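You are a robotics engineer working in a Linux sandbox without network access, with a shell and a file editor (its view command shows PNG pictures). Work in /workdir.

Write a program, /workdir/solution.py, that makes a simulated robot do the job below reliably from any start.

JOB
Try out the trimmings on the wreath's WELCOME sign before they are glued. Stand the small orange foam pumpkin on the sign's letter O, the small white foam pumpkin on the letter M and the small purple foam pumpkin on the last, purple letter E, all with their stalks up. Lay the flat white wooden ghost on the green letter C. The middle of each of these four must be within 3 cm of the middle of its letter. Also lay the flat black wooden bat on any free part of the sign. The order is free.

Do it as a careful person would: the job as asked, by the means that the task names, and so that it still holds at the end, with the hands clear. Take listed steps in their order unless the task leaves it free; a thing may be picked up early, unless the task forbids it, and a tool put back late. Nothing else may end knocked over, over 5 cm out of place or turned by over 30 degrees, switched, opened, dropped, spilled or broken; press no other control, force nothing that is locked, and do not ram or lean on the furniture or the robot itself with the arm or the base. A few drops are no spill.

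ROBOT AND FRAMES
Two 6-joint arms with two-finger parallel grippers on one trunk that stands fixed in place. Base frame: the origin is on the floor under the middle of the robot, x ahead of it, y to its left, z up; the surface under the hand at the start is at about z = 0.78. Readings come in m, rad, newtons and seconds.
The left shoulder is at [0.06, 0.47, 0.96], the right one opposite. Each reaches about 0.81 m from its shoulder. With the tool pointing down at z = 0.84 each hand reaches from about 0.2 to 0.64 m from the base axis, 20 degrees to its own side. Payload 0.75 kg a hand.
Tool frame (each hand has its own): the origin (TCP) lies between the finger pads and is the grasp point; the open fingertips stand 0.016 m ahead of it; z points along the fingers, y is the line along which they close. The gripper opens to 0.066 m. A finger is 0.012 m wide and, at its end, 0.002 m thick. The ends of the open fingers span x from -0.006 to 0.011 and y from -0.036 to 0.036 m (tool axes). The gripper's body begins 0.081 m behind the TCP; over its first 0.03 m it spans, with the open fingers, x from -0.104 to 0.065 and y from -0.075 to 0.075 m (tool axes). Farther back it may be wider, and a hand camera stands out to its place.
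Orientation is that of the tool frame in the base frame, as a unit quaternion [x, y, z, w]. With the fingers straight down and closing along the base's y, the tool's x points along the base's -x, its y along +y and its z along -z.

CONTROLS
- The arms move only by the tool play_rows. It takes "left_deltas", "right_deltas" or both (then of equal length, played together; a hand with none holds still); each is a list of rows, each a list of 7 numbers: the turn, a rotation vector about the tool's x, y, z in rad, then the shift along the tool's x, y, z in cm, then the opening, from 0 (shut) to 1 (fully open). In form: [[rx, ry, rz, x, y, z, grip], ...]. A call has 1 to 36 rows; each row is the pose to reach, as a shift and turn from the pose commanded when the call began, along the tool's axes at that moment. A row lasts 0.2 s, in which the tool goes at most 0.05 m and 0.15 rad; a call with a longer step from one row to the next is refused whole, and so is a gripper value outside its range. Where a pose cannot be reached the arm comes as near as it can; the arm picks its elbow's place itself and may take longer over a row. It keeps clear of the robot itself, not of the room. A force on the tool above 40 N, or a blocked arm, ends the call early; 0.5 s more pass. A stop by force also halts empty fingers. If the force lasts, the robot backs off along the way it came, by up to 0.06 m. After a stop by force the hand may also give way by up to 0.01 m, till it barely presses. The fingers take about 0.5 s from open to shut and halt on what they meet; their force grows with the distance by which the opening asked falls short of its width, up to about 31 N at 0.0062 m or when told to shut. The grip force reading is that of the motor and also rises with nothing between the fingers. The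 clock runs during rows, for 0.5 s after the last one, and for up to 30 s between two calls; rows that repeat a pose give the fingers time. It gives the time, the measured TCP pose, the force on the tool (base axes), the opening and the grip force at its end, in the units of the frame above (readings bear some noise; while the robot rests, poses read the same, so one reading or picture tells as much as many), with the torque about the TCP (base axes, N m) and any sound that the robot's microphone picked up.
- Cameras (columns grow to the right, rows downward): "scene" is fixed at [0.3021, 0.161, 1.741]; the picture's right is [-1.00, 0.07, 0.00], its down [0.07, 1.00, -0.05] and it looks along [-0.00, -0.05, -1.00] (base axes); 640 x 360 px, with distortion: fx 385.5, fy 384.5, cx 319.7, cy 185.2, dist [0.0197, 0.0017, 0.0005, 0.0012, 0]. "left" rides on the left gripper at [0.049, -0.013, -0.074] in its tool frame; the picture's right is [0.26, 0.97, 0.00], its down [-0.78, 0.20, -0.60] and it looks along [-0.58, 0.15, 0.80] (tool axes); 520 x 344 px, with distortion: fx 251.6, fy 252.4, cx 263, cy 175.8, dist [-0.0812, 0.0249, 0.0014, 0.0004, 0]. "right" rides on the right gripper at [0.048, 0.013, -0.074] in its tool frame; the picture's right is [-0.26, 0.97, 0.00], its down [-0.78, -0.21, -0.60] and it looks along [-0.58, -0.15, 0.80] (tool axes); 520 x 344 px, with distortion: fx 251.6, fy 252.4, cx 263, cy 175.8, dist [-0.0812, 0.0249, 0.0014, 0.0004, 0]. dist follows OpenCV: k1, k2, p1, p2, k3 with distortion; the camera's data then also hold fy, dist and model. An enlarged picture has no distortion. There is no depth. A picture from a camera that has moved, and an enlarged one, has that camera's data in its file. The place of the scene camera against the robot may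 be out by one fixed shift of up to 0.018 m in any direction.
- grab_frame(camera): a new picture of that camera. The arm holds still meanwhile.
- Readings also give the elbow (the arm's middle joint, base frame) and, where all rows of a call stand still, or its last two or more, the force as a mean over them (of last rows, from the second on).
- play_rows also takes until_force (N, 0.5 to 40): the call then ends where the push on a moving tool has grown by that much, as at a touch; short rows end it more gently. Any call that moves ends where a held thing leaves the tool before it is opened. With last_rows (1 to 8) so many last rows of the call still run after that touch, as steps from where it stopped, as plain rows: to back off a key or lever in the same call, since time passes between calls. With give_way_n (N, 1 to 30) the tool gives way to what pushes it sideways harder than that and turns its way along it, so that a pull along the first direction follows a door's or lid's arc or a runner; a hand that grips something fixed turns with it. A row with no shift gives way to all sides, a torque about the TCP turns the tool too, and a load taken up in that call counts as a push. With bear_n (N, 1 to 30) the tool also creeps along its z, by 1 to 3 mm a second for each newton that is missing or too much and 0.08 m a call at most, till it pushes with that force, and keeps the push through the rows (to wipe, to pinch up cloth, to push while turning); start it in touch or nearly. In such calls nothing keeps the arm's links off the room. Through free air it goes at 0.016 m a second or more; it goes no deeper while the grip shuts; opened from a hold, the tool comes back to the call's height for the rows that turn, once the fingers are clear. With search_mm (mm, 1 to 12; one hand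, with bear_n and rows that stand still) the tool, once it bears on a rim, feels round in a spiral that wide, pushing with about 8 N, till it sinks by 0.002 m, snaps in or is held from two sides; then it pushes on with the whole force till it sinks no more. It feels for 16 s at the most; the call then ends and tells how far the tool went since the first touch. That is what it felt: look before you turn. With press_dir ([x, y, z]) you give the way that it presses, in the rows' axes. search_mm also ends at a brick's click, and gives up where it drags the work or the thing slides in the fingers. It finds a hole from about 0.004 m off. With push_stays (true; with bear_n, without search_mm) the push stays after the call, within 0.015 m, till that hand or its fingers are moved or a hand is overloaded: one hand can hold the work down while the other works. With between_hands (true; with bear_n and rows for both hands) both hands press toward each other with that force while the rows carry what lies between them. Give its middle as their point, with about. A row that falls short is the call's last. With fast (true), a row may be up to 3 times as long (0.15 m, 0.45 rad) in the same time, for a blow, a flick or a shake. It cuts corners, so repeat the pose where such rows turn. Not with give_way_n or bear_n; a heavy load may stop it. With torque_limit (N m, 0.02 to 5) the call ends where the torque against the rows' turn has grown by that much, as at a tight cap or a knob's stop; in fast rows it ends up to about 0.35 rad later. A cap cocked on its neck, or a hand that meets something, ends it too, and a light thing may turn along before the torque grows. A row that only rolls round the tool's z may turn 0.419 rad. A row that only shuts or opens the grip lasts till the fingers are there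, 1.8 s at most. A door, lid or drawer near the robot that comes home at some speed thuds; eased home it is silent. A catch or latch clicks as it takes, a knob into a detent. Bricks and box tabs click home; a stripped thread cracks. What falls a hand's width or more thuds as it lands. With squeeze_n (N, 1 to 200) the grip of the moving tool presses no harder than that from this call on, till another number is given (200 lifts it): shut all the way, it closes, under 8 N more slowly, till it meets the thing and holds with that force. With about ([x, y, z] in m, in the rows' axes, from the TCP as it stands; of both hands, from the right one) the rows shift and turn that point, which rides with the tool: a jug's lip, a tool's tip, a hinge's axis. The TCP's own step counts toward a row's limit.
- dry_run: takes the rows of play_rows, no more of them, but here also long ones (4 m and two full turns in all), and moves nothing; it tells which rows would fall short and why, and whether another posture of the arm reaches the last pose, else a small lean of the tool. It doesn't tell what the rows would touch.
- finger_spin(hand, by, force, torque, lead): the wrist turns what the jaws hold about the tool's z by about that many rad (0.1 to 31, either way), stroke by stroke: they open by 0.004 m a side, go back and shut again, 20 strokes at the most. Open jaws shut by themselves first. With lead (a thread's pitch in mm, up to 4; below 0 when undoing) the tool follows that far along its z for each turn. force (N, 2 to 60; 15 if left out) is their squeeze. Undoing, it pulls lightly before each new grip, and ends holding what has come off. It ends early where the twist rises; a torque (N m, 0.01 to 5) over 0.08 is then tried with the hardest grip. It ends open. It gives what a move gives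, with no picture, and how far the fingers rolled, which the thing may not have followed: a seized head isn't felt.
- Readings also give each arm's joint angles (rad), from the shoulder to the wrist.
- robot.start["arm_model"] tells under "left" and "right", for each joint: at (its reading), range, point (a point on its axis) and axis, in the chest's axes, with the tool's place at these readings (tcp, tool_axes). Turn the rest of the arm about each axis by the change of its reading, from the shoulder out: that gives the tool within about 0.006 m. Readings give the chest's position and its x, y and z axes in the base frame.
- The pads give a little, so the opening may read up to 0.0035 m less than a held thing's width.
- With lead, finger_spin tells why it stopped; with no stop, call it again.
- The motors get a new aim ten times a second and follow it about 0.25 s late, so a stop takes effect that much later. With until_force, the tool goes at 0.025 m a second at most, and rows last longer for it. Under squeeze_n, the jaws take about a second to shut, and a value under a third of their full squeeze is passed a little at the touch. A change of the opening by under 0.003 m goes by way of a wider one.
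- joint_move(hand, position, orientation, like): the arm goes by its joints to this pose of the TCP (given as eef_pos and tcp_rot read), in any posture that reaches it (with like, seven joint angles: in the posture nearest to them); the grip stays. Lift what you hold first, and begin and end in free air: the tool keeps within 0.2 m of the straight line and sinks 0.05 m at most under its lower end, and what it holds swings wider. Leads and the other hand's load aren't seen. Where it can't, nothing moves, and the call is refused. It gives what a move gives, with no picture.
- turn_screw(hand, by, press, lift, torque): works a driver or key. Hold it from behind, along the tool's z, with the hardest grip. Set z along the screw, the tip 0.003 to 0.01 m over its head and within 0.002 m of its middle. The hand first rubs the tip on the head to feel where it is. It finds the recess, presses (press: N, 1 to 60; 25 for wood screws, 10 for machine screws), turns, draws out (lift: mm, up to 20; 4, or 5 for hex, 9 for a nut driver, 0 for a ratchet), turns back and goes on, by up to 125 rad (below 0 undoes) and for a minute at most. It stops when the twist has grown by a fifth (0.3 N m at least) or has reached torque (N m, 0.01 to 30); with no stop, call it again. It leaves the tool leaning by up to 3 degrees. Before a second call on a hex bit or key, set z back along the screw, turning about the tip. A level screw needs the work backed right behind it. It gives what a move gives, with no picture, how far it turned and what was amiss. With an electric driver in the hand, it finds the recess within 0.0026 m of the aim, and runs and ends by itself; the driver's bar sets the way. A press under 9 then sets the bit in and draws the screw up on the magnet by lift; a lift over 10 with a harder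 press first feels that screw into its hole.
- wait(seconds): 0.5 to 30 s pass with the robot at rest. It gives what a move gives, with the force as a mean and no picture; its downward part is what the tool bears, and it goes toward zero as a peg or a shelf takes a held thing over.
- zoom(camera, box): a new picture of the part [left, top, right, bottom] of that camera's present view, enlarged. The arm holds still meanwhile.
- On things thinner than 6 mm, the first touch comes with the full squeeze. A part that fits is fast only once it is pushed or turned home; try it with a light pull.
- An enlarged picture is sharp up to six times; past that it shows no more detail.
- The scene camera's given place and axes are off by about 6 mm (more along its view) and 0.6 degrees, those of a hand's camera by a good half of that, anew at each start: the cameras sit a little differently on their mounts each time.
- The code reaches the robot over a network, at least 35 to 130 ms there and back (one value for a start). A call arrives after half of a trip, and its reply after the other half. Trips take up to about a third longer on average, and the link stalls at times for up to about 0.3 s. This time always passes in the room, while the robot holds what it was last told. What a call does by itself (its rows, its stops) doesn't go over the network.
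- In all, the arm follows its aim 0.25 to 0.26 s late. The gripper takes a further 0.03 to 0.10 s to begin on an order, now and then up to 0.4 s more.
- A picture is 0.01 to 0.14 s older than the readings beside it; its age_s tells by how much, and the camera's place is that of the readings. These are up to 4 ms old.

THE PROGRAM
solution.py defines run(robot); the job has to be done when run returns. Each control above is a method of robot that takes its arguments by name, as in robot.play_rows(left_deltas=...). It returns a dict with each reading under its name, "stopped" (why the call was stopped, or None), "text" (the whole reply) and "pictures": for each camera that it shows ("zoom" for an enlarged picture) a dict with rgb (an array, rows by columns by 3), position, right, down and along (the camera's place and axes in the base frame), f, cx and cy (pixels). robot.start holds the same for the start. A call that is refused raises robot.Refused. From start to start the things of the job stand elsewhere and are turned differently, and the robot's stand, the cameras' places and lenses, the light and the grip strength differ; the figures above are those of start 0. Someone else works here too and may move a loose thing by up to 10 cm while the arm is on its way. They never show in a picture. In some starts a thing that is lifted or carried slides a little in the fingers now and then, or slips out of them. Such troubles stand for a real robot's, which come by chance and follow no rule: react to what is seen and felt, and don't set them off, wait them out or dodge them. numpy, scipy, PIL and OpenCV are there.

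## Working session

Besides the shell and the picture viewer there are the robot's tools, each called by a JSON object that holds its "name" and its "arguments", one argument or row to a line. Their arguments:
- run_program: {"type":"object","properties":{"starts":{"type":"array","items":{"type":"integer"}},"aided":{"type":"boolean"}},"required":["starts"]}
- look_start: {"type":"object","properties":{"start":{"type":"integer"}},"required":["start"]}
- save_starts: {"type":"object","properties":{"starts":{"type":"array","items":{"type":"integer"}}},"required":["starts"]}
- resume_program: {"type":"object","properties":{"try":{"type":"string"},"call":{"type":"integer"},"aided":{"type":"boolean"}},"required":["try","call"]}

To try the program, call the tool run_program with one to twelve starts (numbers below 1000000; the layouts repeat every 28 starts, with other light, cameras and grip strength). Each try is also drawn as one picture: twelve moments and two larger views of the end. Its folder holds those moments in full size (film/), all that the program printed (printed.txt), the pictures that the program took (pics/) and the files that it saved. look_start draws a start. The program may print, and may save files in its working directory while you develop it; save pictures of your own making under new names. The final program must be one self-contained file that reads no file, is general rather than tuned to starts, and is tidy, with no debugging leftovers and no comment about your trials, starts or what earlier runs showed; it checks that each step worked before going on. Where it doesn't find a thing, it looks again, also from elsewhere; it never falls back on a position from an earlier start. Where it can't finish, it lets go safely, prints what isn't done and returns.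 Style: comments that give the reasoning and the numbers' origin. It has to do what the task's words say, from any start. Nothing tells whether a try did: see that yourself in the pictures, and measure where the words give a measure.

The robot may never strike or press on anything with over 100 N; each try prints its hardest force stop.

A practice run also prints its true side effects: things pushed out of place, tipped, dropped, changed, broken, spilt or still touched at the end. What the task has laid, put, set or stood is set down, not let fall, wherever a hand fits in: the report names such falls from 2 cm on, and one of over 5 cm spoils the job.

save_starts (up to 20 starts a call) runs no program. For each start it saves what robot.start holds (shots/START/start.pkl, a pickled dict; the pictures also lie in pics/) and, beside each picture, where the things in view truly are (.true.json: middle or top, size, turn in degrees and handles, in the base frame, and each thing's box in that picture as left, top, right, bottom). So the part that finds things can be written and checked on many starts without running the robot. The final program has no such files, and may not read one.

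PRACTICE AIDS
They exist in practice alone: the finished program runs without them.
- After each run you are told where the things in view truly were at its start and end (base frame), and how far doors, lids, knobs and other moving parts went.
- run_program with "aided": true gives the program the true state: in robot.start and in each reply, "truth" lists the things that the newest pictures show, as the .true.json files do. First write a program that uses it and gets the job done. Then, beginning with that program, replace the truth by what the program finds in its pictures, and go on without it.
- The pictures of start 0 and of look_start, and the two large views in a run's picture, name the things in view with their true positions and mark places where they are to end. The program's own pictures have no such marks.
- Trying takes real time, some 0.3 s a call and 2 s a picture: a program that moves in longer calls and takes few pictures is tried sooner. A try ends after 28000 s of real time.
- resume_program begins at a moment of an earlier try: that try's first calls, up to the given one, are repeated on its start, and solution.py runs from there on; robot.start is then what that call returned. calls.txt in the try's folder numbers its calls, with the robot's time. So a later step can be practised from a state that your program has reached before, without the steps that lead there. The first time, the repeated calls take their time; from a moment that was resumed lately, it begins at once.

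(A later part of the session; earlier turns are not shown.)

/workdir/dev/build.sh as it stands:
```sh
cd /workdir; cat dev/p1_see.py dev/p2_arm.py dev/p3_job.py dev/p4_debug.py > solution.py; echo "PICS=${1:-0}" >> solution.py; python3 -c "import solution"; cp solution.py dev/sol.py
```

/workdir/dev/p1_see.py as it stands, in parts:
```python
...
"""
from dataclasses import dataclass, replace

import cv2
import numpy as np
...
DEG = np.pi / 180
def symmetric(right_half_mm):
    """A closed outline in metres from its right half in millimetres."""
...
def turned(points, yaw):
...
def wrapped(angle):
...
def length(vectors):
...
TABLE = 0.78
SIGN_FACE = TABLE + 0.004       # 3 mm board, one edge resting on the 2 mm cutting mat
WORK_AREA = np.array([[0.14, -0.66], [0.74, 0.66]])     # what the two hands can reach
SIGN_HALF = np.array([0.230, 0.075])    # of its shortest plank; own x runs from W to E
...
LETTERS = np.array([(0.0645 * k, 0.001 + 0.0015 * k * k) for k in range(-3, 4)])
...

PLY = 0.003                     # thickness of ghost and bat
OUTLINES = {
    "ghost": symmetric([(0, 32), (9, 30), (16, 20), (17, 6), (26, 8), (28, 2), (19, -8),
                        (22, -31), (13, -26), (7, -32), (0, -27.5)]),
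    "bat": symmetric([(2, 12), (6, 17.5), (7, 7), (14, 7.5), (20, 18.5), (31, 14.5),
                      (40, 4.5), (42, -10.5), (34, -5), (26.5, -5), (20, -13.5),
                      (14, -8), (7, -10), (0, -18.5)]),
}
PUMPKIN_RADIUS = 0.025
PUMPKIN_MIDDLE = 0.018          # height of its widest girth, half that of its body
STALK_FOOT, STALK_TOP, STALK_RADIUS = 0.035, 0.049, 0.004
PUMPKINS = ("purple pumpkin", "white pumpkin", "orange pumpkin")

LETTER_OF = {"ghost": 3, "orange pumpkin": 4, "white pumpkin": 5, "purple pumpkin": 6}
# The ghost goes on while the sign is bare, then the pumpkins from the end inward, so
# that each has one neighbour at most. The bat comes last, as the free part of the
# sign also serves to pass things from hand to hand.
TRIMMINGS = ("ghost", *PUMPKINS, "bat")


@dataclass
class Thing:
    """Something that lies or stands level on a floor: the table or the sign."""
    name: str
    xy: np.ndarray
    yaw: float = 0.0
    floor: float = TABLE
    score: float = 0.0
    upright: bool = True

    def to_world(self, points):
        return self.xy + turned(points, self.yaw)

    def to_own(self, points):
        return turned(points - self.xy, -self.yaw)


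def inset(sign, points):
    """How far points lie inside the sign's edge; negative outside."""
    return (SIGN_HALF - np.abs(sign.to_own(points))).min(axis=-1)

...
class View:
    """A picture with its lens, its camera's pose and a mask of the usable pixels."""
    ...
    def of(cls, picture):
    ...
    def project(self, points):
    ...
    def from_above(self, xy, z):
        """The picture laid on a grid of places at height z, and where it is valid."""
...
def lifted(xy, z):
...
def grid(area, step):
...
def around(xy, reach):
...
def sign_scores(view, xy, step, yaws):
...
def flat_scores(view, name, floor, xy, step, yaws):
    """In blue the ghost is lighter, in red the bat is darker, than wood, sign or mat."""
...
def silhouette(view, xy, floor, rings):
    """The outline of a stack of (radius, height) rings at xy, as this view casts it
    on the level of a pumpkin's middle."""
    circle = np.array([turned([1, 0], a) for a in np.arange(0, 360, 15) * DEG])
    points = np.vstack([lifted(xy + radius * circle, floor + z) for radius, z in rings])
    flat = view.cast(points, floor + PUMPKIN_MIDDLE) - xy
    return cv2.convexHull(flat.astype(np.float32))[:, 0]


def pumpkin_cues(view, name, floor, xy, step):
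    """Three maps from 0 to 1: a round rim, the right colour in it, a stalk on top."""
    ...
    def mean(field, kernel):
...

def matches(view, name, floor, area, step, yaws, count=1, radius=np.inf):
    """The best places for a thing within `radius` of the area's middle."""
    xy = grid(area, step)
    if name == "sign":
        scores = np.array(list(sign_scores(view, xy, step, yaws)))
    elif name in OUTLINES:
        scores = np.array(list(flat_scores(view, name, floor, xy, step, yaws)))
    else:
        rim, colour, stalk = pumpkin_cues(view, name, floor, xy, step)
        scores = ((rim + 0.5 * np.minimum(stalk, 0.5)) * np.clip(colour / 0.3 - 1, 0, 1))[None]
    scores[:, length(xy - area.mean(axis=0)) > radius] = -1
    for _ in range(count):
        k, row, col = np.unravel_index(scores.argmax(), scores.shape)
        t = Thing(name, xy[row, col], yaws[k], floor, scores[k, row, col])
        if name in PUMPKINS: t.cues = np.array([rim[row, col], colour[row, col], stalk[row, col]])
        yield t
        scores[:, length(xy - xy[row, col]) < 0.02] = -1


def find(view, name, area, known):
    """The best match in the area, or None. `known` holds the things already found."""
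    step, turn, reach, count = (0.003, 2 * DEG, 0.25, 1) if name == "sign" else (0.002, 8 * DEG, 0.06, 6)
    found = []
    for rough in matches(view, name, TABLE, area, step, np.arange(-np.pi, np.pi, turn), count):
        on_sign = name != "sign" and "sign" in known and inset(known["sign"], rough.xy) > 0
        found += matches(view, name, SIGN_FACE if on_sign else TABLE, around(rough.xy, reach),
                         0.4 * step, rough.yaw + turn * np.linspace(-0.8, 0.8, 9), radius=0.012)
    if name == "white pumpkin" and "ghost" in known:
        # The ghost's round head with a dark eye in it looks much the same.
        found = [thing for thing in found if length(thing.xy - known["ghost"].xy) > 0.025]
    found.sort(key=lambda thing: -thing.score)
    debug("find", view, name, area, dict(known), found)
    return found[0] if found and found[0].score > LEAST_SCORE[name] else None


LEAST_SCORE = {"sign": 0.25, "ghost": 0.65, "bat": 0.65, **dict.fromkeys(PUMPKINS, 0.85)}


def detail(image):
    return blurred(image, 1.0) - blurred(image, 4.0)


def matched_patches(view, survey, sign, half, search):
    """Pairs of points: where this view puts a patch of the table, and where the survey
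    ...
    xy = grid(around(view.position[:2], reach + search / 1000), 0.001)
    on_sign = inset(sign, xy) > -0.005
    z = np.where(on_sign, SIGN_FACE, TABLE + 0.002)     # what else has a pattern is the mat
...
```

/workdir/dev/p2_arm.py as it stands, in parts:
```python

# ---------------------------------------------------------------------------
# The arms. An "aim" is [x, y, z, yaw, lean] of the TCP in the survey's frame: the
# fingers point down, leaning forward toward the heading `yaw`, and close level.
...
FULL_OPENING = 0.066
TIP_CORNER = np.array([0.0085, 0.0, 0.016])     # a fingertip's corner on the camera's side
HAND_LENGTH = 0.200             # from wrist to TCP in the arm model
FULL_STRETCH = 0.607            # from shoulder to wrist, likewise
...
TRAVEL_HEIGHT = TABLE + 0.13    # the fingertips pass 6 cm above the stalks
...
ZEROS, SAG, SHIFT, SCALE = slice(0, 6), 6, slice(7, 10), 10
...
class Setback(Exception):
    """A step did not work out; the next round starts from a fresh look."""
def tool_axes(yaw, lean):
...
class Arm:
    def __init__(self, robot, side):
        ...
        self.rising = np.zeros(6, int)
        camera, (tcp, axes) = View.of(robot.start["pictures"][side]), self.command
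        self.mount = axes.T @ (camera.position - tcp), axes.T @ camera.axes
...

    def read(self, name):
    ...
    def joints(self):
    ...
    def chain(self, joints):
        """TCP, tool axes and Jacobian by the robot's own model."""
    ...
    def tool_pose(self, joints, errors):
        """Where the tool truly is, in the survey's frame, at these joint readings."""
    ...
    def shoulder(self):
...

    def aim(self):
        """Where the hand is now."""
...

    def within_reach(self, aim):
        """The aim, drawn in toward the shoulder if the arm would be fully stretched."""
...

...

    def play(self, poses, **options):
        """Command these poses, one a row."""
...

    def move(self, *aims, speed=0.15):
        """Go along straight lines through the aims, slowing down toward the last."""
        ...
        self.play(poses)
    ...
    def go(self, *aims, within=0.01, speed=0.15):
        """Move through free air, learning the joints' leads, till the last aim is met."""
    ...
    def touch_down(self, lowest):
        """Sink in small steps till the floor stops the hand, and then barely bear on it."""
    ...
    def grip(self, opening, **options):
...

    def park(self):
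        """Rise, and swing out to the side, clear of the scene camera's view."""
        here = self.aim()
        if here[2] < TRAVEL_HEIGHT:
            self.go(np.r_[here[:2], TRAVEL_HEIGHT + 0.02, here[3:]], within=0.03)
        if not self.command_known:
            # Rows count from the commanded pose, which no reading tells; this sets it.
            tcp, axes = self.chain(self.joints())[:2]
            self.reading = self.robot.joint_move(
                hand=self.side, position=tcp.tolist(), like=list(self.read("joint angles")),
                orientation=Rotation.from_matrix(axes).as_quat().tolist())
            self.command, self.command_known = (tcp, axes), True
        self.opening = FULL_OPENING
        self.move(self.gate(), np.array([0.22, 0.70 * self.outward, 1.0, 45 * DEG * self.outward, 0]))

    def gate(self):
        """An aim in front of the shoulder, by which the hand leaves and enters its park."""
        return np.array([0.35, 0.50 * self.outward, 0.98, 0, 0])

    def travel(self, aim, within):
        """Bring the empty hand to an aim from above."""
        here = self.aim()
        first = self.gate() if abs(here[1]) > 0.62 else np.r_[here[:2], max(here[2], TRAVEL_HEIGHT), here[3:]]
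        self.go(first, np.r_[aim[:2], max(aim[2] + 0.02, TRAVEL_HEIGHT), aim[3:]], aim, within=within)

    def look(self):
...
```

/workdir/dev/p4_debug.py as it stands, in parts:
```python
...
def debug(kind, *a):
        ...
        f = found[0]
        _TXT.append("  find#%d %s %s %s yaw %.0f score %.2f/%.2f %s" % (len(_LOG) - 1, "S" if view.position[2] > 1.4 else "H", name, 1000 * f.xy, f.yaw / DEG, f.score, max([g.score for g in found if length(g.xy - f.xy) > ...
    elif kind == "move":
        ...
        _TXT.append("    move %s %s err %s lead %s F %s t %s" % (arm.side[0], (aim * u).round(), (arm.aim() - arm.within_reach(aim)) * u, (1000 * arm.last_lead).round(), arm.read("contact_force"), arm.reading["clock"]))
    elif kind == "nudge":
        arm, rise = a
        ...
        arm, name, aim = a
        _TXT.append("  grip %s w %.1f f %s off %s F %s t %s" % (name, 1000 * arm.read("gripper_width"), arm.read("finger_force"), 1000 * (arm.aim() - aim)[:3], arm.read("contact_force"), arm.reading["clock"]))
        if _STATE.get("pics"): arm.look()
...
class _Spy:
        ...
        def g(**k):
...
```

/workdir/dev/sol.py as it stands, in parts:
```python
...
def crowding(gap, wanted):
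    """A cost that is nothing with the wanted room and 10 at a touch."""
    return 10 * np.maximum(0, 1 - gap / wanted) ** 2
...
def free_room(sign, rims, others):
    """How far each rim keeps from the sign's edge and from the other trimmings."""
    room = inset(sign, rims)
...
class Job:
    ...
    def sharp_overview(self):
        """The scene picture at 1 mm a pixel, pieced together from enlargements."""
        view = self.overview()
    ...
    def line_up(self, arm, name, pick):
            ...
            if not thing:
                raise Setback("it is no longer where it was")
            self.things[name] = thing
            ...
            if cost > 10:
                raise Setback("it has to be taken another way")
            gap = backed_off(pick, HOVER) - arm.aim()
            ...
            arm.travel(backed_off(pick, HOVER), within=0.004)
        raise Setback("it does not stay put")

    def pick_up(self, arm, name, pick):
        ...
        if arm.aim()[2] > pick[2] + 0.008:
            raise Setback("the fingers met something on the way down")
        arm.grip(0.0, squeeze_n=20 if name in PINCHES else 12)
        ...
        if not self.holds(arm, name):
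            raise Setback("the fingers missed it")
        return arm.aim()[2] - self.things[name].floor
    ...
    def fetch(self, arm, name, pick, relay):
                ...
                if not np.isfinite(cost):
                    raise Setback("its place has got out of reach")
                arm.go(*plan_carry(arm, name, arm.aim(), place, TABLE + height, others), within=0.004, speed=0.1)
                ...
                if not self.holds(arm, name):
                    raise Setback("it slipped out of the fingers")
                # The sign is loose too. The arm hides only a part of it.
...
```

View /workdir/m.png

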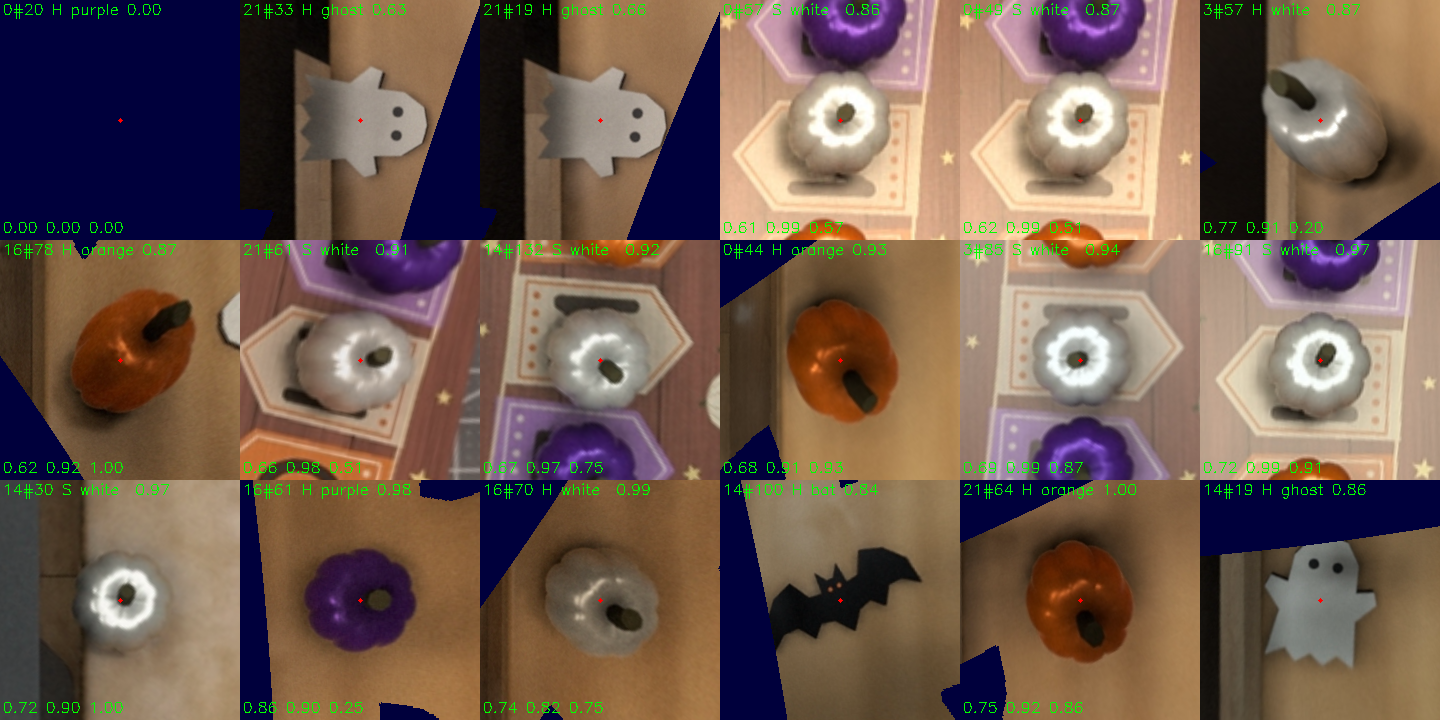

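```bash
cd /workdir; cp -r dev dev_old; python3 - <<'EOF'
s=open('dev/p1_see.py').read()

a=s.index('PLY = 0.003'); b=s.index('# ---------------------------------------------------------------------------\n# Seeing')
s=s[:a]+'''PLY = 0.003                     # thickness of ghost and bat
OUTLINES = {
    "ghost": symmetric([(0, 32), (9, 30), (16, 20), (17, 6), (26, 8), (28, 2), (19, -8),
                        (22, -31), (13, -26), (7, -32), (0, -27.5)]),
    "bat": symmetric([(2, 12), (6, 17.5), (7, 7), (14, 7.5), (20, 18.5), (31, 14.5),
                      (40, 4.5), (42, -10.5), (34, -5), (26.5, -5), (20, -13.5),
                      (14, -8), (7, -10), (0, -18.5)]),
}
CIRCLE = np.array([turned([1, 0], angle) for angle in np.arange(0, 360, 15) * DEG])
PUMPKIN_RADIUS = 0.025
PUMPKIN_MIDDLE = 0.018          # height of its widest girth, half that of its body
STALK_FOOT, STALK_TOP, STALK_RADIUS = 0.035, 0.049, 0.004
PUMPKINS = ("purple pumpkin", "white pumpkin", "orange pumpkin")

LETTER_OF = {"ghost": 3, "orange pumpkin": 4, "white pumpkin": 5, "purple pumpkin": 6}
# Unless something is in the way, the ghost goes on while the sign is bare, then the
# pumpkins from the end inward, so that each has one tall neighbour at most. The bat comes
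# last, as the free part of the sign also serves to pass things from hand to hand.
TRIMMINGS = ("ghost", *PUMPKINS, "bat")


@dataclass
class Thing:
    """Something that lies or stands level on a floor: the table or the sign."""
    name: str
    xy: np.ndarray
    yaw: float
    floor: float
    score: float
    upright: bool

    def to_world(self, points):
        return self.xy + turned(points, self.yaw)

    def to_own(self, points):
        return turned(points - self.xy, -self.yaw)

    def rim(self):
        return self.to_world(OUTLINES.get(self.name, PUMPKIN_RADIUS * CIRCLE))

    def inset(self, points):
        """How far points lie inside its edge, or its box if it is flat; negative outside."""
        if self.name in PUMPKINS:
            return PUMPKIN_RADIUS - length(points - self.xy)
        half = SIGN_HALF if self.name == "sign" else OUTLINES[self.name].max(axis=0)
        return (half - np.abs(self.to_own(points))).min(axis=-1)


'''+s[b:]

s=s.replace('''    circle = np.array([turned([1, 0], a) for a in np.arange(0, 360, 15) * DEG])
    points = np.vstack([lifted(xy + radius * circle, floor + z) for radius, z in rings])''','''    points = np.vstack([lifted(xy + radius * CIRCLE, floor + z) for radius, z in rings])''')

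a=s.index('def matches('); b=s.index('def detail(')
s=s[:a]+'''def matches(view, name, floor, area, step, yaws, count=1, radius=np.inf):
    """The best places for a thing within `radius` of the area's middle."""
    xy = grid(area, step)
    upright = np.ones(xy.shape[:2], bool)
    if name == "sign":
        scores = np.array(list(sign_scores(view, xy, step, yaws)))
    elif name in OUTLINES:
        scores = np.array(list(flat_scores(view, name, floor, xy, step, yaws)))
    else:
        rim, colour, stalk = pumpkin_cues(view, name, floor, xy, step)
        # Glare and the stalk may cover 40 % of the colour; under 30 % of it is no match.
        scores = ((rim + 0.5 * np.minimum(stalk, 0.5)) * np.clip(colour / 0.3 - 1, 0, 1))[None]
        upright = stalk > 0.1           # even against purple foam a stalk is darker than that
    scores[:, length(xy - area.mean(axis=0)) > radius] = -1
    for _ in range(count):
        k, row, col = np.unravel_index(scores.argmax(), scores.shape)
        yield Thing(name, xy[row, col], yaws[k], floor, scores[k, row, col], upright[row, col])
        scores[:, length(xy - xy[row, col]) < 0.02] = -1


def find_sign(view, area, radius=np.inf):
    """A coarse search and a fine one. Print that is not the sign scores under 0.25."""
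    rough, = matches(view, "sign", TABLE, area, 0.003, np.arange(-180, 180, 2) * DEG, 1, radius)
    sign, = matches(view, "sign", TABLE, around(rough.xy, 0.25), 0.0012,
                    rough.yaw + np.linspace(-1.6, 1.6, 9) * DEG, radius=0.012)
    debug("find", view, "sign", area, {}, [sign])
    return sign if sign.score > 0.25 else None


def candidates(view, name, area, sign, expected):
    """The six best matches in the area and the best at the expected place, each refined."""
    yaws = np.arange(-180, 180, 8) * DEG
    roughs = list(matches(view, name, TABLE, area, 0.002, yaws, count=6))
    if expected is not None:
        roughs += matches(view, name, TABLE, around(expected, 0.07), 0.002, yaws, radius=0.012)
    for rough in roughs:
        floor = SIGN_FACE if sign.inset(rough.xy) > 0 else TABLE
        yield from matches(view, name, floor, around(rough.xy, 0.06), 0.0008,
                           rough.yaw + np.linspace(-6, 6, 9) * DEG, radius=0.012)


'''+s[b:]
s=s.replace('inset(sign, xy)','sign.inset(xy)')
s=s.replace('''def matched_patches(''','''def sign_patch(view, sign, spot):
    """The pattern round a spot in the sign's own frame, as a unit vector."""
    image, valid = view.from_above(sign.to_world(grid(around(spot, 0.024), 0.0015)), SIGN_FACE)
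    pattern = (detail(np.log(image + 12)) * valid[..., None]).ravel()
    return pattern / (length(pattern) + 1e-6)


def matched_patches(''')
open('dev/p1_see.py','w').write(s)

s=open('dev/p2_arm.py').read()
a=s.index('    def play(self'); b=s.index('    def move(self')
s=s[:a]+'''    def call(self, control, **arguments):
        try:
            self.reading = control(**arguments)
        except self.robot.Refused as refusal:
            raise Setback(str(refusal)) from refusal

    def play(self, poses, **options):
        """Command these poses, one a row."""
        for first in range(0, len(poses), 36):
            batch, (tcp, axes) = poses[first:first + 36], self.command
            rows = [np.r_[Rotation.from_matrix(axes.T @ turn).as_rotvec(),
                          100 * axes.T @ (place - tcp), self.opening / FULL_OPENING].tolist()
                    for place, turn in batch]
            self.call(self.robot.play_rows, **{f"{self.side}_deltas": rows}, **options)
            self.command = batch[-1]
            stopped, text = self.reading["stopped"], self.reading["text"]
            if stopped or "out of reach" in text or "commanded pose is now" in text:
                self.command, self.command_known = self.chain(self.joints())[:2], False
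                raise Setback(stopped or "the hand did not get there")

'''+s[b:]
a=s.index('    def park(self'); b=s.index('    def gate(self')
s=s[:a]+'''    def park(self):
        """Rise, and swing out to the side, clear of the scene camera's view."""
        here = self.aim()
        if here[2] < TRAVEL_HEIGHT:
            self.go(np.r_[here[:2], TRAVEL_HEIGHT + 0.02, here[3:]], within=0.03)
        if not self.command_known:
            # Rows count from the commanded pose, which no reading tells; this sets it.
            tcp, axes = self.chain(self.joints())[:2]
            self.call(self.robot.joint_move, hand=self.side, position=tcp.tolist(),
                      orientation=Rotation.from_matrix(axes).as_quat().tolist(),
                      like=list(self.read("joint angles")))
            self.command, self.command_known = (tcp, axes), True
        self.opening = FULL_OPENING
        if not self.parked():
            side = self.outward
            self.move(self.gate(), np.array([0.22, 0.70 * side, 1.0, 45 * DEG * side, 0]))

    def parked(self):
        return abs(self.read("eef_pos")[1]) > 0.65 and self.read("eef_pos")[0] < 0.28

'''+s[b:]
s=s.replace('''        first = self.gate() if abs(here[1]) > 0.62 else np.r_[here[:2], max(here[2], TRAVEL_HEIGHT), here[3:]]
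        self.go(first, np.r_[aim[:2], max(aim[2] + 0.02, TRAVEL_HEIGHT), aim[3:]], aim, within=within)
''','''        risen = np.r_[here[:2], max(here[2], TRAVEL_HEIGHT), here[3:]]
        above = np.r_[aim[:2], max(aim[2] + 0.02, TRAVEL_HEIGHT), aim[3:]]
        self.go(self.gate() if self.parked() else risen, above, aim, within=within)
''')
open('dev/p2_arm.py','w').write(s)
EOF
cat > dev/p3_job.py <<'EOF'


# ---------------------------------------------------------------------------
# Planning. Costs weigh awkwardness: 1 is a slight drawback, 10 a likely collision.
# ---------------------------------------------------------------------------

# Pinches of the flat things between opposite sides of their outlines, the surest first:
# the middle in mm, the closing direction in degrees and the width in mm.
PINCHES = {
    "ghost": [((0, -17), 0, 41), ((0, 17), 0, 33),              # waist, head
              ((-7, 12), 38, 46), ((7, 12), -38, 46)],          # crown and one arm
    "bat": [((0, 0), 90, 36), ((20, 2), 90, 32), ((-20, 2), 90, 32)],   # ears and tail, wings
}
HOVER = 0.07                    # backed off this far, the fingertips are clear of any stalk
DECK_FRONT, DECK_TOP = 0.174, 0.834     # of the plate that carries the arms
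# A hand that points straight down cannot reach the far letters. With a pumpkin it keeps
# one lean from pick to place, so that the stalk stays up. On a flat thing, tips that lean
# by over 10 degrees find no hold: it is taken upright and put down with one edge first.
LEANS = np.arange(0, 41, 5) * DEG
PINCH_LEANS, TILTS = LEANS[:2], LEANS[:6]
YAWS = np.arange(-180, 180, 10) * DEG


@dataclass
class Grasp:
    """A way for an arm to take a thing."""
    arm: Arm
    thing: Thing
    aim: np.ndarray
    width: float

    @property
    def opening(self):
        """Leaves 7 mm a side for errors of aim, or more round a pumpkin."""
        return self.width + 0.014 if self.thing.name in PINCHES else FULL_OPENING

    def load(self, yaw, lean):
        """The held thing's footprint, its middle first, from the TCP of a hand turned so."""
        foot = lifted(np.vstack([self.thing.xy, self.thing.rim()]), self.thing.floor)
        return (foot - self.aim[:3]) @ tool_axes(*self.aim[3:]) @ tool_axes(yaw, lean).T

    def resembles(self, other):
        return (self.arm is other.arm and length(self.aim[:2] - other.aim[:2]) < 0.015
                and abs(wrapped(self.aim[3] - other.aim[3])) < 20 * DEG)


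def grasps(arm, thing, lean):
    """All ways to take the thing with this lean, each with its own cost."""
    if thing.name in PUMPKINS:
        for yaw in YAWS:
            # The tips reach 11 mm past the widest girth and stay 7 mm off the floor.
            middle = np.r_[thing.xy, thing.floor + PUMPKIN_MIDDLE]
            tcp = middle - tool_axes(yaw, lean) @ [0.003, 0, 0.005]
            yield 0, Grasp(arm, thing, arm.aim_at(tcp, yaw, lean), 2 * PUMPKIN_RADIUS)
        return
    for rank, (middle, direction, width) in enumerate(PINCHES[thing.name]):
        for yaw in thing.yaw + (direction + np.array([-90, 90])) * DEG:
            # The very tips hold it, their lowest corners on the floor.
            axes = tool_axes(yaw, lean)
            tcp = np.r_[thing.to_world(np.array(middle) / 1000) - (axes @ [0.004, 0, 0.015])[:2],
                        thing.floor - (axes @ TIP_CORNER)[2]]
            yield min(rank, 1), Grasp(arm, thing, arm.aim_at(tcp, yaw, lean), width / 1000)


def hand_points(opening):
    """Points on the hand in the tool frame. From its tip a finger grows to 55 by 26 mm
    within 60 mm; behind the fingers come the rail, the camera and the body."""
    points = [(x, side * (opening / 2 + y), 0.016 - 0.06 * t)
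              for t in np.linspace(0, 1, 7) for side in (-1, 1)
              for x in (-0.005 - 0.024 * t, 0.002, 0.010 + 0.016 * t)
              for y in (0, 0.003 + 0.023 * t)]
    points += [(x, y, -0.081) for x in (-0.03, 0.02) for y in (-0.075, 0.075)]
    points += [(x, y, z) for x, z in ((0.06, -0.066), (-0.104, -0.081)) for y in (-0.025, 0.025)]
    return np.array(points)


def backed_off(aim, distance):
    return aim - np.r_[distance * tool_axes(*aim[3:])[:, 2], 0, 0]


def crowding(gap, wanted):
    """A cost that is nothing with the wanted room and 10 at a touch."""
    return 10 * np.maximum(0, 1 - gap / wanted) ** 2


def cheapest(options):
    return min(options, key=lambda option: option[0])


@dataclass
class Surroundings:
    """All that the move of one trimming has to respect, and the plans made from it."""
    sign: Thing
    others: list        # the other trimmings
    edge: float         # the table is known to reach this near to the robot
    failed: list        # grasps that have come to nothing

    def clearance(self, points):
        """For each set of points, its least distance from the other trimmings."""
        gap = np.ones(points.shape[:-1])
        for thing in self.others:
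            if thing.name in PUMPKINS:      # with its stalk, a pumpkin about fills a ball
                middle = np.r_[thing.xy, thing.floor + 0.021]
                gap = np.minimum(gap, length(points - middle) - PUMPKIN_RADIUS - 0.002)
            else:                           # a flat thing only hinders what is as low as itself
                low = points[..., 2] < thing.floor + PLY
                gap = np.minimum(gap, np.where(low, -thing.inset(points[..., :2]), 1))
        return gap.min(axis=-1)

    def free_room(self, rims):
        """How far each rim keeps from the sign's edge and from the other trimmings."""
        rooms = [self.sign.inset(rims)] + [-other.inset(rims) for other in self.others]
        return np.min(rooms, axis=(0, -1))

    def hand_cost(self, grasp, tcps, yaw, lean):
        """How awkward it is to have the opened hand at each of these places."""
        arm, axes = grasp.arm, tool_axes(yaw, lean)
        twist = wrapped(yaw - arm.heading(tcps[:, :2]))
        wrist = tcps - (HAND_LENGTH + HOVER / 2) * axes[:, 2] - arm.shoulder()
        hand = tcps[:, None] + hand_points(grasp.opening) @ axes.T
        # The robot keeps its fingers off the deck as if they were fully open.
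        wide = tcps[:, None] + hand_points(FULL_OPENING) @ axes.T - arm.errors[SHIFT]
        off_deck = np.maximum(wide[..., 0] - DECK_FRONT, wide[..., 2] - DECK_TOP).min(axis=-1)
        cost = (0.3 * twist ** 2 + crowding(self.clearance(hand), 0.018)
                + crowding(off_deck, 0.02) + crowding(FULL_STRETCH - length(wrist), 0.03))
        # Nearer than 0.16 m the hand meets the arm's own base; the wrist rolls 135 degrees
        # either way with room to spare.
        possible = ((length(wrist) < FULL_STRETCH - 0.012) & (length(wrist[:, :2]) > 0.16)
                    & (np.abs(twist) < 135 * DEG))
        return np.where(possible, cost, np.inf)

    def plan_pick(self, arm, thing, lean, like=None):
        """The best grasp with this lean, by preference one like `like`, and its cost."""
        options = []
        for cost, grasp in grasps(arm, thing, lean):
            cost += self.hand_cost(grasp, grasp.aim[None, :3], *grasp.aim[3:])[0]
            cost += 1.5 * sum(grasp.resembles(other) for other in self.failed)
            if like:
                cost += abs(grasp.aim[3] - like.aim[3]) + 3 * (not grasp.resembles(like))
            if thing.name in PINCHES:
                # Both tips must come down on the floor that the thing lies on.
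                points = hand_points(grasp.opening)
                tips = grasp.aim[:3] + points[points[:, 2] > 0.015] @ tool_axes(*grasp.aim[3:]).T
                inset = self.sign.inset(tips[:, :2]) * (1 if thing.floor > TABLE else -1)
                room = min(inset.min(), tips[:, 0].min() - self.edge)
                cost += 0.5 * crowding(max(room, 0), 0.008)
            options.append((cost, grasp))
        return cheapest(options)

    def plan_place(self, grasp, relay):
        """The cost and aim for putting the thing down: on its letter, or else on a free part
        of the sign, within the reach of the arm `relay` if that is to take it on."""
        name = grasp.thing.name
        anywhere = relay or name not in LETTER_OF
        if anywhere:
            spots = self.sign.to_world(grid([(-0.2, -0.03), (0.201, 0.031)], 0.015).reshape(-1, 2))
        else:
            spots = self.sign.to_world(LETTERS[[LETTER_OF[name]]])
        options = []
        for yaw, tilt in product(YAWS, TILTS if name in PINCHES else [0]):
            lean = grasp.aim[4] + tilt
            load = grasp.load(yaw, lean)
            tcps = lifted(spots - load[0, :2], SIGN_FACE - load[:, 2].min())
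            room = self.free_room(tcps[:, None, :2] + load[:, :2])
            # The letters are so close together that a neighbour's box may just be touched.
            cost = crowding(room, 0.03) if anywhere else crowding(room + 0.01, 0.015)
            cost += self.hand_cost(grasp, tcps, yaw, lean)
            cost += 0.1 * abs(wrapped(yaw - grasp.aim[3])) + 4 * tilt
            if relay:                       # 0.55 m is an easy reach for an upright hand
                cost += 20 * np.maximum(0, length(spots - relay.shoulder()[:2]) - 0.55)
            options.append((cost.min(), grasp.arm.aim_at(tcps[cost.argmin()], yaw, lean)))
        return cheapest(options)

    def plan_move(self, arms, thing):
        """The cost, the grasp and the relay arm (or None) for a thing's next move."""
        options = [(np.inf, None, None)]
        for arm, other_arm in (arms, arms[::-1]):
            # Passing on helps only with what the other arm cannot well reach already.
            far = length(thing.xy - other_arm.shoulder()[:2]) > 0.62
            relays = [None, other_arm] if far else [None]
            for lean in PINCH_LEANS if thing.name in PINCHES else LEANS:
                cost, grasp = self.plan_pick(arm, thing, lean)
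                cost += 2 * lean + crowding(45 * DEG - lean, 22 * DEG)
                for relay in relays if np.isfinite(cost) else []:
                    detour = 0 if not relay else 4 if thing.floor == TABLE else 20
                    options.append((cost + self.plan_place(grasp, relay)[0] + detour, grasp, relay))
        return cheapest(options)

    def plan_carry(self, grasp, start, place):
        """Aims from start to above place. The load keeps low and off the table's edge, so
        that it comes to no harm if it slips. So it goes round the pumpkins, and over them
        only where there is no way round."""
        hand, options = hand_points(grasp.width), []
        parts = np.linspace(0, 1, 25)[:, None]
        line = start + parts * (place - start)
        loads = np.array([grasp.load(*aim[3:]) for aim in line])
        points = np.concatenate([loads, [hand @ tool_axes(*aim[3:]).T for aim in line]], axis=1)
        shifts = grid(around(np.zeros(2), 0.121), 0.03).reshape(-1, 2)
        for (height, cost), shift in product(((0.022, 0), (0.07, 5)), shifts):
            way = line.copy()
            way[:, :2] += (1 - abs(2 * parts - 1)) * shift
            way[:, 2] = TABLE + height - loads[..., 2].min(axis=1)
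            tight = crowding(self.clearance(way[:, None, :3] + points), 0.02)
            # The ends are as tight as they must be; the way between can be chosen.
            cost += tight[1:-1].max() + tight.mean() - max(tight[0], tight[-1])
            cost += length(np.diff(way[:, :2], axis=0)).sum()
            cost += 0.3 * crowding(way[:, 0] - self.edge, 0.05).mean()
            # The wreath lies 0.1 m and more beyond the middle of the sign.
            cost += 100 * max(0, way[12, 0] - max(start[0], place[0], self.sign.xy[0]) - 0.07)
            cost += 100 * length(grasp.arm.within_reach(way[12]) - way[12])
            options.append((cost, way[::12]))
        return cheapest(options)[1]


# ---------------------------------------------------------------------------
# The job
# ---------------------------------------------------------------------------

# Halfway between what a trimming scores and what look-alikes on the table score.
LEAST_SCORE = {"ghost": 0.7, "bat": 0.7, **dict.fromkeys(PUMPKINS, 0.85)}
NEAR_ENOUGH = 0.016             # of the 30 mm allowed, the rest is left for errors of sight
SQUEEZE = 12                    # ample for a few grams, and it hardly dents the foam
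MOST_TRIES = 8                  # for each trimming


class Job:
    def __init__(self, robot):
        self.robot = robot
        self.arms = Arm(robot, "left"), Arm(robot, "right")
        self.sign = None
        self.bare_sign = None           # the first survey, and the sign's place in it
        self.things = {}                # the trimmings found in this round
        self.expected = {}              # where each was last seen or put down
        self.edge = np.inf
        self.failed = []
        self.tries = dict.fromkeys(TRIMMINGS, 0)

    def surroundings(self, name):
        others = [thing for thing in self.things.values() if thing.name != name]
        return Surroundings(self.sign, others, self.edge, self.failed)

    def overview(self):
        return View.of(self.robot.grab_frame(camera="scene")["pictures"]["scene"])

    def sharp_overview(self):
        """The scene picture at 1 mm a pixel, pieced together from enlargements."""
        view = self.overview()
        gain = np.clip((view.position[2] - TABLE) / view.lens[0, 0] / 0.001, 1.5, 5)
        size = np.array(view.rgb.shape[1::-1])
        lens, large = np.diag([gain, gain, 1]) @ view.lens, tuple((size * gain).astype(int))
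        maps = cv2.initUndistortRectifyMap(view.lens, view.dist, None, lens, large, cv2.CV_32FC1)
        rgb = cv2.remap(view.rgb, *maps, cv2.INTER_CUBIC, borderMode=cv2.BORDER_REPLICATE)
        # Tiles that overlap by 4 % cover the middle of the work area.
        middle = grid([(0.2, -0.5), (0.66, 0.56)], 0.03).reshape(-1, 2)
        pixels = view.project(lifted(middle, TABLE))
        pixels = pixels[((pixels > 0) & (pixels < size)).all(axis=1)]
        tile = size / gain
        for index in np.unique((pixels - pixels.min(axis=0)) // (0.96 * tile), axis=0):
            corner = np.clip(pixels.min(axis=0) + (0.96 * index - 0.02) * tile, 0, size - tile)
            box = np.r_[corner, corner + tile].astype(int).tolist()
            part = View.of(self.robot.zoom(camera="scene", box=box)["pictures"]["zoom"])
            cv2.warpAffine(part.rgb, (lens @ np.linalg.inv(part.lens))[:2], large, rgb,
                           borderMode=cv2.BORDER_TRANSPARENT)
        return replace(view, rgb=rgb, lens=lens, dist=np.zeros(5),
                       usable=np.ones(rgb.shape[:2], np.uint8))

    def is_decoy(self, view, thing):
        """Pumpkins are printed on the sign too, and the ghost's round head with its dark
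        eyes looks much like the white one."""
        ghost = self.things.get("ghost")
        if thing.name == "white pumpkin" and ghost and length(thing.xy - ghost.xy) < 0.025:
            return True
        if self.sign.inset(thing.xy) < 0:
            return False
        spot = self.sign.to_own(thing.xy)
        debug("same", thing, sign_patch(view, self.sign, spot) @ sign_patch(*self.bare_sign, spot))
        return sign_patch(view, self.sign, spot) @ sign_patch(*self.bare_sign, spot) > 0.6

    def find(self, view, name, area):
        """Look for a trimming in a view, and note where it is."""
        expected = self.expected.get(name)

        def trust(thing):       # at the expected place a match dulled by glare or shade will do
            return thing.score + 0.2 * (expected is not None and length(thing.xy - expected) < 0.012)

        found = list(candidates(view, name, area, self.sign, expected))
        best = max((thing for thing in found if not self.is_decoy(view, thing)), key=trust, default=None)
        debug("find", view, name, area, dict(self.things, sign=self.sign), sorted(found, key=lambda t: (t is not best, -t.score)))
        if not best or trust(best) < LEAST_SCORE[name]:
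            return None
        self.things[name], self.expected[name] = best, best.xy
        # Nothing stays on the table with its middle at the very edge.
        self.edge = min(self.edge, best.xy[0] - 0.02)
        return best

    def survey(self):
        """Park the arms, and find the sign in a new sharp overview."""
        for _ in range(3):
            self.clear_hands()
            view = self.sharp_overview()
            self.sign, self.things = find_sign(view, WORK_AREA), {}
            if self.sign:
                return view
        raise Setback("the sign is not to be seen")

    def search(self, name):
        """Look for a trimming with the hand cameras: where it was, then all over the table."""
        spots = [self.expected[name]] if name in self.expected else []
        spots += [np.array([x, side * y]) for side in (1, -1)
                  for x, y in ((0.28, 0.5), (0.48, 0.5), (0.48, 0.3), (0.48, 0.1), (0.28, 0.1), (0.28, 0.3))]
        for spot in spots:
            arm, idle = self.arms if spot[1] > 0 else self.arms[::-1]
            idle.park()
            # The camera looks ahead of the fingers; from this height it covers 0.3 m.
            yaw = arm.heading(spot)
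            back = min(0.07, length(spot - arm.shoulder()[:2]) - 0.2)
            arm.travel(np.r_[spot - turned([back, 0], yaw), TABLE + 0.16, yaw, 0], within=0.05)
            if self.find(arm.look(), name, around(spot, 0.2)):
                return
        raise Setback("it is not to be seen")

    def in_place(self, name):
        thing = self.things.get(name)
        if not (thing and thing.upright):
            return False
        if name in LETTER_OF:
            return length(self.sign.to_own(thing.xy) - LETTERS[LETTER_OF[name]]) < NEAR_ENOUGH
        return self.surroundings(name).free_room(thing.rim()) > 0

    def line_up(self, grasp):
        """Come down over the thing in two stages, with the hand camera keeping it in line;
        give the grasp as last seen. At 0.04 m the tips are still above a pumpkin's body."""
        arm, name, lean = grasp.arm, grasp.thing.name, grasp.aim[4]
        surroundings = self.surroundings(name)
        planned, _ = surroundings.plan_pick(arm, grasp.thing, lean, like=grasp)
        arm.travel(backed_off(grasp.aim, HOVER), within=0.005)
        height = HOVER
        for _ in range(7):
            thing = self.find(arm.look(), name, around(grasp.thing.xy, 0.15))
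            if not thing:
                raise Setback("it is no longer where it was")
            cost, grasp = surroundings.plan_pick(arm, thing, lean, like=grasp)
            if cost > planned + 8:
                raise Setback("it has to be taken another way")
            gap = backed_off(grasp.aim, height) - arm.aim()
            if length(gap[:3]) > 0.01 or abs(gap[3]) > 8 * DEG:
                height = HOVER
                arm.travel(backed_off(grasp.aim, height), within=0.005)
            elif height == HOVER:
                height, arm.opening = 0.04, grasp.opening
                arm.go(backed_off(grasp.aim, height), within=0.003, speed=0.08)
            else:
                return grasp
        raise Setback("it does not stay put")

    def pick_up(self, grasp):
        """Close the fingers on the thing; give the grasp as it has turned out."""
        arm, aim = grasp.arm, grasp.aim
        if grasp.thing.name in PINCHES:
            # Only tips that touch the floor catch a 3 mm edge.
            arm.go(backed_off(aim, 0.012), within=0.0025, speed=0.08)
            arm.move(backed_off(aim, 0.002), speed=0.04)
            arm.touch_down(aim[2] - 0.006)
        else:
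            arm.move(aim, speed=0.06)
        if arm.aim()[2] > aim[2] + 0.008:
            raise Setback("the fingers met something on the way down")
        arm.grip(0.0, squeeze_n=SQUEEZE)
        debug("grip", arm, grasp.thing.name, aim)
        if not self.holds(grasp):
            raise Setback("the fingers missed it")
        return replace(grasp, aim=np.r_[aim[:2], arm.aim()[2], aim[3:]])

    @staticmethod
    def holds(grasp):
        """Fingers that have shut far past the thing's width hold a stalk or a tip at most."""
        arm = grasp.arm
        return (arm.opening == 0 and "left the tool" not in arm.reading["text"]
                and 0.6 * grasp.width < arm.read("gripper_width") < grasp.width + 0.008)

    def carry(self, grasp, relay):
        """Bring the held thing to just above its place."""
        arm = grasp.arm
        for _ in range(3):
            surroundings = self.surroundings(grasp.thing.name)
            cost, place = surroundings.plan_place(grasp, relay)
            if not np.isfinite(cost):
                raise Setback("its place has got out of reach")
            arm.go(*surroundings.plan_carry(grasp, arm.aim(), place), within=0.004, speed=0.1)
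            debug("grip", arm, grasp.thing.name, place)
            if not self.holds(grasp):
                raise Setback("it slipped out of the fingers")
            if not self.follow_sign():
                return

    def follow_sign(self):
        """Tell whether the sign has been moved; if so, note where it and its load now are.
        The arm hides only a part of it."""
        old, new = self.sign, find_sign(self.overview(), around(self.sign.xy, 0.36), radius=0.12)
        if not new or length(new.to_world(LETTERS) - old.to_world(LETTERS)).max() < 0.008:
            return False
        for thing in self.things.values():
            if thing.floor > TABLE:
                self.things[thing.name] = replace(thing, xy=new.to_world(old.to_own(thing.xy)),
                                                  yaw=thing.yaw + new.yaw - old.yaw)
        self.sign = new
        return True

    def set_down(self, grasp):
        """Lower the held thing onto what is below it."""
        arm, here = grasp.arm, grasp.arm.aim()
        load = here[:3] + grasp.load(*here[3:])
        self.expected[grasp.thing.name] = load[0, :2]
        floor = SIGN_FACE if self.sign.inset(load[:, :2]).max() > 0 else TABLE
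        rest = here[2] + floor - load[:, 2].min()
        if grasp.thing.name in PINCHES:
            # Fingertips that opened while touching the sign would drag it along.
            arm.move(np.r_[here[:2], rest + 0.003, here[3:]], speed=0.05)
        else:
            # It may have slid down in the fingers, so the last of the way is felt for.
            arm.move(np.r_[here[:2], rest + 0.006, here[3:]], speed=0.05)
            arm.touch_down(rest - 0.004)

    def let_go(self, grasp):
        """Set down what the hand may hold, open the fingers and draw back."""
        arm = grasp.arm
        try:
            if self.holds(grasp):
                self.set_down(grasp)
        finally:
            arm.grip(grasp.opening)
            debug("grip", arm, grasp.thing.name, arm.aim())
            arm.go(arm.aim() + [0, 0, HOVER, 0, 0], within=0.03, speed=0.08)

    def fetch(self, grasp, relay):
        try:
            grasp = self.line_up(grasp)
            try:
                grasp = self.pick_up(grasp)
                self.carry(grasp, relay)
            finally:
                self.let_go(grasp)
        except Setback:
            self.failed.append(grasp)
            raise

    def clear_hands(self):
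        for arm in self.arms:
            for _ in range(3):
                try:
                    arm.park()
                    break
                except Setback as setback:
                    print(f"Parking the {arm.side} hand: {setback}")

    def calibrate(self):
        """Fit both arms to a survey during which the sign has stayed put; give the next."""
        view = self.survey()
        self.bare_sign = view, self.sign
        for _ in range(3):
            sign, fitted = self.sign, True
            for arm in self.arms:
                try:
                    arm.calibrate(view, sign)
                except Setback as setback:
                    print(f"Calibrating the {arm.side} arm: {setback}")
                    fitted = False
                self.clear_hands()
            view = self.survey()
            if fitted and length(sign.to_world(LETTERS) - self.sign.to_world(LETTERS)).max() < 0.006:
                break
        return view

    def next_move(self, names):
        """The grasp and relay for the trimming whose turn it is, unless that one is much
        more awkward than a later one or has failed again and again."""
        best = np.inf, None, None
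        for name in names:
            later = 4 * TRIMMINGS.index(name) + 3 * max(0, self.tries[name] - 2)
            if later < best[0]:
                cost, grasp, relay = self.surroundings(name).plan_move(self.arms, self.things[name])
                debug("plan", name, cost, grasp and grasp.arm, grasp and grasp.aim, relay)
                best = cheapest([best, (cost + later, grasp, relay)])
        return best[1:]

    def work(self):
        view = self.calibrate()
        while True:
            for name in TRIMMINGS:
                self.find(view, name, WORK_AREA)
            for name in TRIMMINGS:
                if name not in self.things and self.tries[name] < MOST_TRIES:
                    try:
                        self.search(name)
                    except Setback as setback:
                        print(f"Looking for the {name}: {setback}")
                        self.tries[name] += 3
                    self.clear_hands()
            grasp, relay = self.next_move([name for name in self.left_to_do() if name in self.things
                                           and self.tries[name] < MOST_TRIES])
            if not grasp:
                return
            self.tries[grasp.thing.name] += 1
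            try:
                self.fetch(grasp, relay)
            except Setback as setback:
                print(f"Fetching the {grasp.thing.name}: {setback}")
            view = self.survey()

    def left_to_do(self):
        return [name for name in TRIMMINGS if not self.in_place(name)]


def run(robot):
    job = Job(robot)
    try:
        job.work()
    except (Setback, robot.Refused) as trouble:
        print(f"Stopping: {trouble}")
        job.clear_hands()
    left = job.left_to_do()
    print("Not in place: " + ", ".join(left) if left else "All five trimmings are in place.")
EOF
python3 - <<'EOF'
s=open('/workdir/dev/p1_see.py').read()
s=s.replace("from dataclasses import dataclass, replace\n","from dataclasses import dataclass, replace\nfrom itertools import product\n")
open('/workdir/dev/p1_see.py','w').write(s)
s=open('/workdir/dev/p2_arm.py').read()
a=s.index('    def aim(self'); b=s.index('    def within_reach')
s=s[:a]+'''    def aim_at(self, tcp, yaw, lean):
        """An aim whose yaw is within half a turn of the heading, as the wrist's roll is."""
        heading = self.heading(tcp[:2])
        return np.r_[tcp, heading + wrapped(yaw - heading), lean]

    def aim(self):
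        """Where the hand is now."""
        tcp, axes = self.tool_pose(self.joints(), self.errors)
        return self.aim_at(tcp, np.arctan2(-axes[0, 1], axes[1, 1]), np.arcsin(-axes[2, 0]))

'''+s[b:]
open('/workdir/dev/p2_arm.py','w').write(s)
s=open('/workdir/dev/p4_debug.py').read()
s=s.replace('''    elif kind == "nudge":''','''    elif kind == "same":
        a[0].same = a[1]
    elif kind == "nudge":''')
s=s.replace('''max([g.score for g in found if length(g.xy - f.xy) > .02], default=0), np.round(np.array(getattr(f, "cues", 0), float), 2).tolist()))''','''max([g.score for g in found if length(g.xy - f.xy) > .02 and getattr(g, "same", 0) <= 0.6], default=0), "up %d same %.2f" % (f.upright, getattr(f, "same", 0))))''')
open('/workdir/dev/p4_debug.py','w').write(s)
EOF
cd /workdir; bash dev/build.sh; sed -n 1,60p dev/geo.py; cat shots/3/pics/*scene*.true.json | head -c 1500
```

```text
import numpy as np, cv2, pickle, json
from scipy.spatial.transform import Rotation as Rot
def K(p): return np.array([[p['f'],0,p['cx']],[0,p.get('fy',p['f']),p['cy']],[0,0,1.]])
def D(p): return np.array(p.get('dist',np.zeros(5)),float)
def RC(p): return Rot.from_matrix(np.array([p['right'],p['down'],p['along']]).T).as_matrix()
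def proj(p,P,R=None,t=None):
    R=RC(p) if R is None else R; t=p['position'] if t is None else t
    c=(P-t)@R; z=np.maximum(c[...,2],1e-3); x=c[...,0]/z;y=c[...,1]/z
    k1,k2,p1,p2,k3=D(p); r=x*x+y*y; g=1+r*(k1+r*k2)
    k=K(p)
    return np.stack([k[0,0]*(x*g+2*p1*x*y+p2*(r+2*x*x))+k[0,2],k[1,1]*(y*g+p1*(r+2*y*y)+2*p2*x*y)+k[1,2]],-1)
def top(p,c,yaw,w,h,res,z):
    u,v=np.meshgrid((np.arange(w)-w/2)*res,-(np.arange(h)-h/2)*res)
    a=np.radians(yaw)
    P=np.stack([c[0]+u*np.cos(a)-v*np.sin(a),c[1]+u*np.sin(a)+v*np.cos(a),u*0+z],-1)
    return cv2.remap(p['rgb'],proj(p,P).astype(np.float32),None,cv2.INTER_CUBIC)
def save(n,im): cv2.imwrite(n,np.ascontiguousarray(im[...,::-1]) if im.ndim==3 else im)
np.set_printoptions(precision=1,suppress=True,linewidth=200)
def back(p,uv,z,R=None,t=None):
    R=RC(p) if R is None else R; t=p['position'] if t is None else t
    n=cv2.undistortPoints(np.array(uv,float).reshape(-1,1,2),K(p),D(p))[:,0]
    d=np.c_[n,np.ones(len(n))]@R.T
    return t+d*((z-t[2])/d[:,2])[:,None]
IX=[0,1,3,4,5,6]
def fk(m,q):
    R=np.eye(3);t=np.array([0,0,.96]);ax=[];pt=[]
    for i,a in zip(IX,q):
        w=np.array(m['axis'][i]);w=w/np.linalg.norm(w);p=np.array(m['point'][i])
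        ax.append(R@w);pt.append(R@p+t)
        r=Rot.from_rotvec(w*(a-m['at'][i])).as_matrix()
        t=t+R@(p-r@p);R=R@r
    P=R@m['tcp']+t
    J=np.array([np.r_[np.cross(w,P-p),w] for w,p in zip(ax,pt)]).T
    return P,R@np.array(m['tool_axes']).T,J
{"time_s": 0.0, "things": [{"name": "wooden ghost", "centre": [0.273, 0.273, 0.781], "size": [0.056, 0.064, 0.003], "yaw": 99.0, "tilt": 0, "foot_top_z": [0.78, 0.783], "box": [386, 206, 416, 239]}, {"name": "welcome sign", "centre": [0.403, 0.092, 0.783], "size": [0.477, 0.151, 0.003], "yaw": 89.0, "tilt": 1, "foot_top_z": [0.78, 0.785], "box": [191, 152, 406, 324]}, {"name": "wooden bat", "centre": [0.322, 0.4, 0.781], "size": [0.084, 0.037, 0.003], "yaw": 15.0, "tilt": 0, "foot_top_z": [0.78, 0.783], "box": [433, 254, 456, 295]}, {"name": "foam pumpkin", "centre": [0.235, -0.113, 0.804], "size": [0.05, 0.048, 0.049], "yaw": 121.0, "tilt": 0, "foot_top_z": [0.78, 0.829], "box": [241, 91, 266, 116]}, {"name": "sign face", "top": [0.407, 0.213, 0.784], "size": [0.18, 0.12], "yaw": 88.0}, {"name": "foam pumpkin", "centre": [0.231, 0.104, 0.804], "size": [0.05, 0.048, 0.049], "yaw": 17.0, "tilt": 0, "foot_top_z": [0.78, 0.829], "box": [330, 146, 356, 170]}, {"name": "foam pumpkin", "centre": [0.393, -0.342, 0.804], "size": [0.05, 0.048, 0.049], "yaw": 3.0, "tilt": 0, "foot_top_z": [0.78, 0.829], "box": [105, 95, 133, 120]}, {"name": "flat striped mesh piece", "centre": [0.562, 0.65, 0.782], "corners": [[0.657, 0.523, 0.79], [0.658, 0.777, 0.787], [0.467, 0.777, 0.787], [0.467, 0.523, 0.79]], "top_z": 0.79, "own_corners": [[0.467, 0.777, 0.787], [0.467, 0.523, 0.79], [0.657, 0.523, 0.79], [0.658, 0.777, 0.787]], "lies_open": 1.0}, {"name": "tied mesh curl", "centre": [0.727, 0.2
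```

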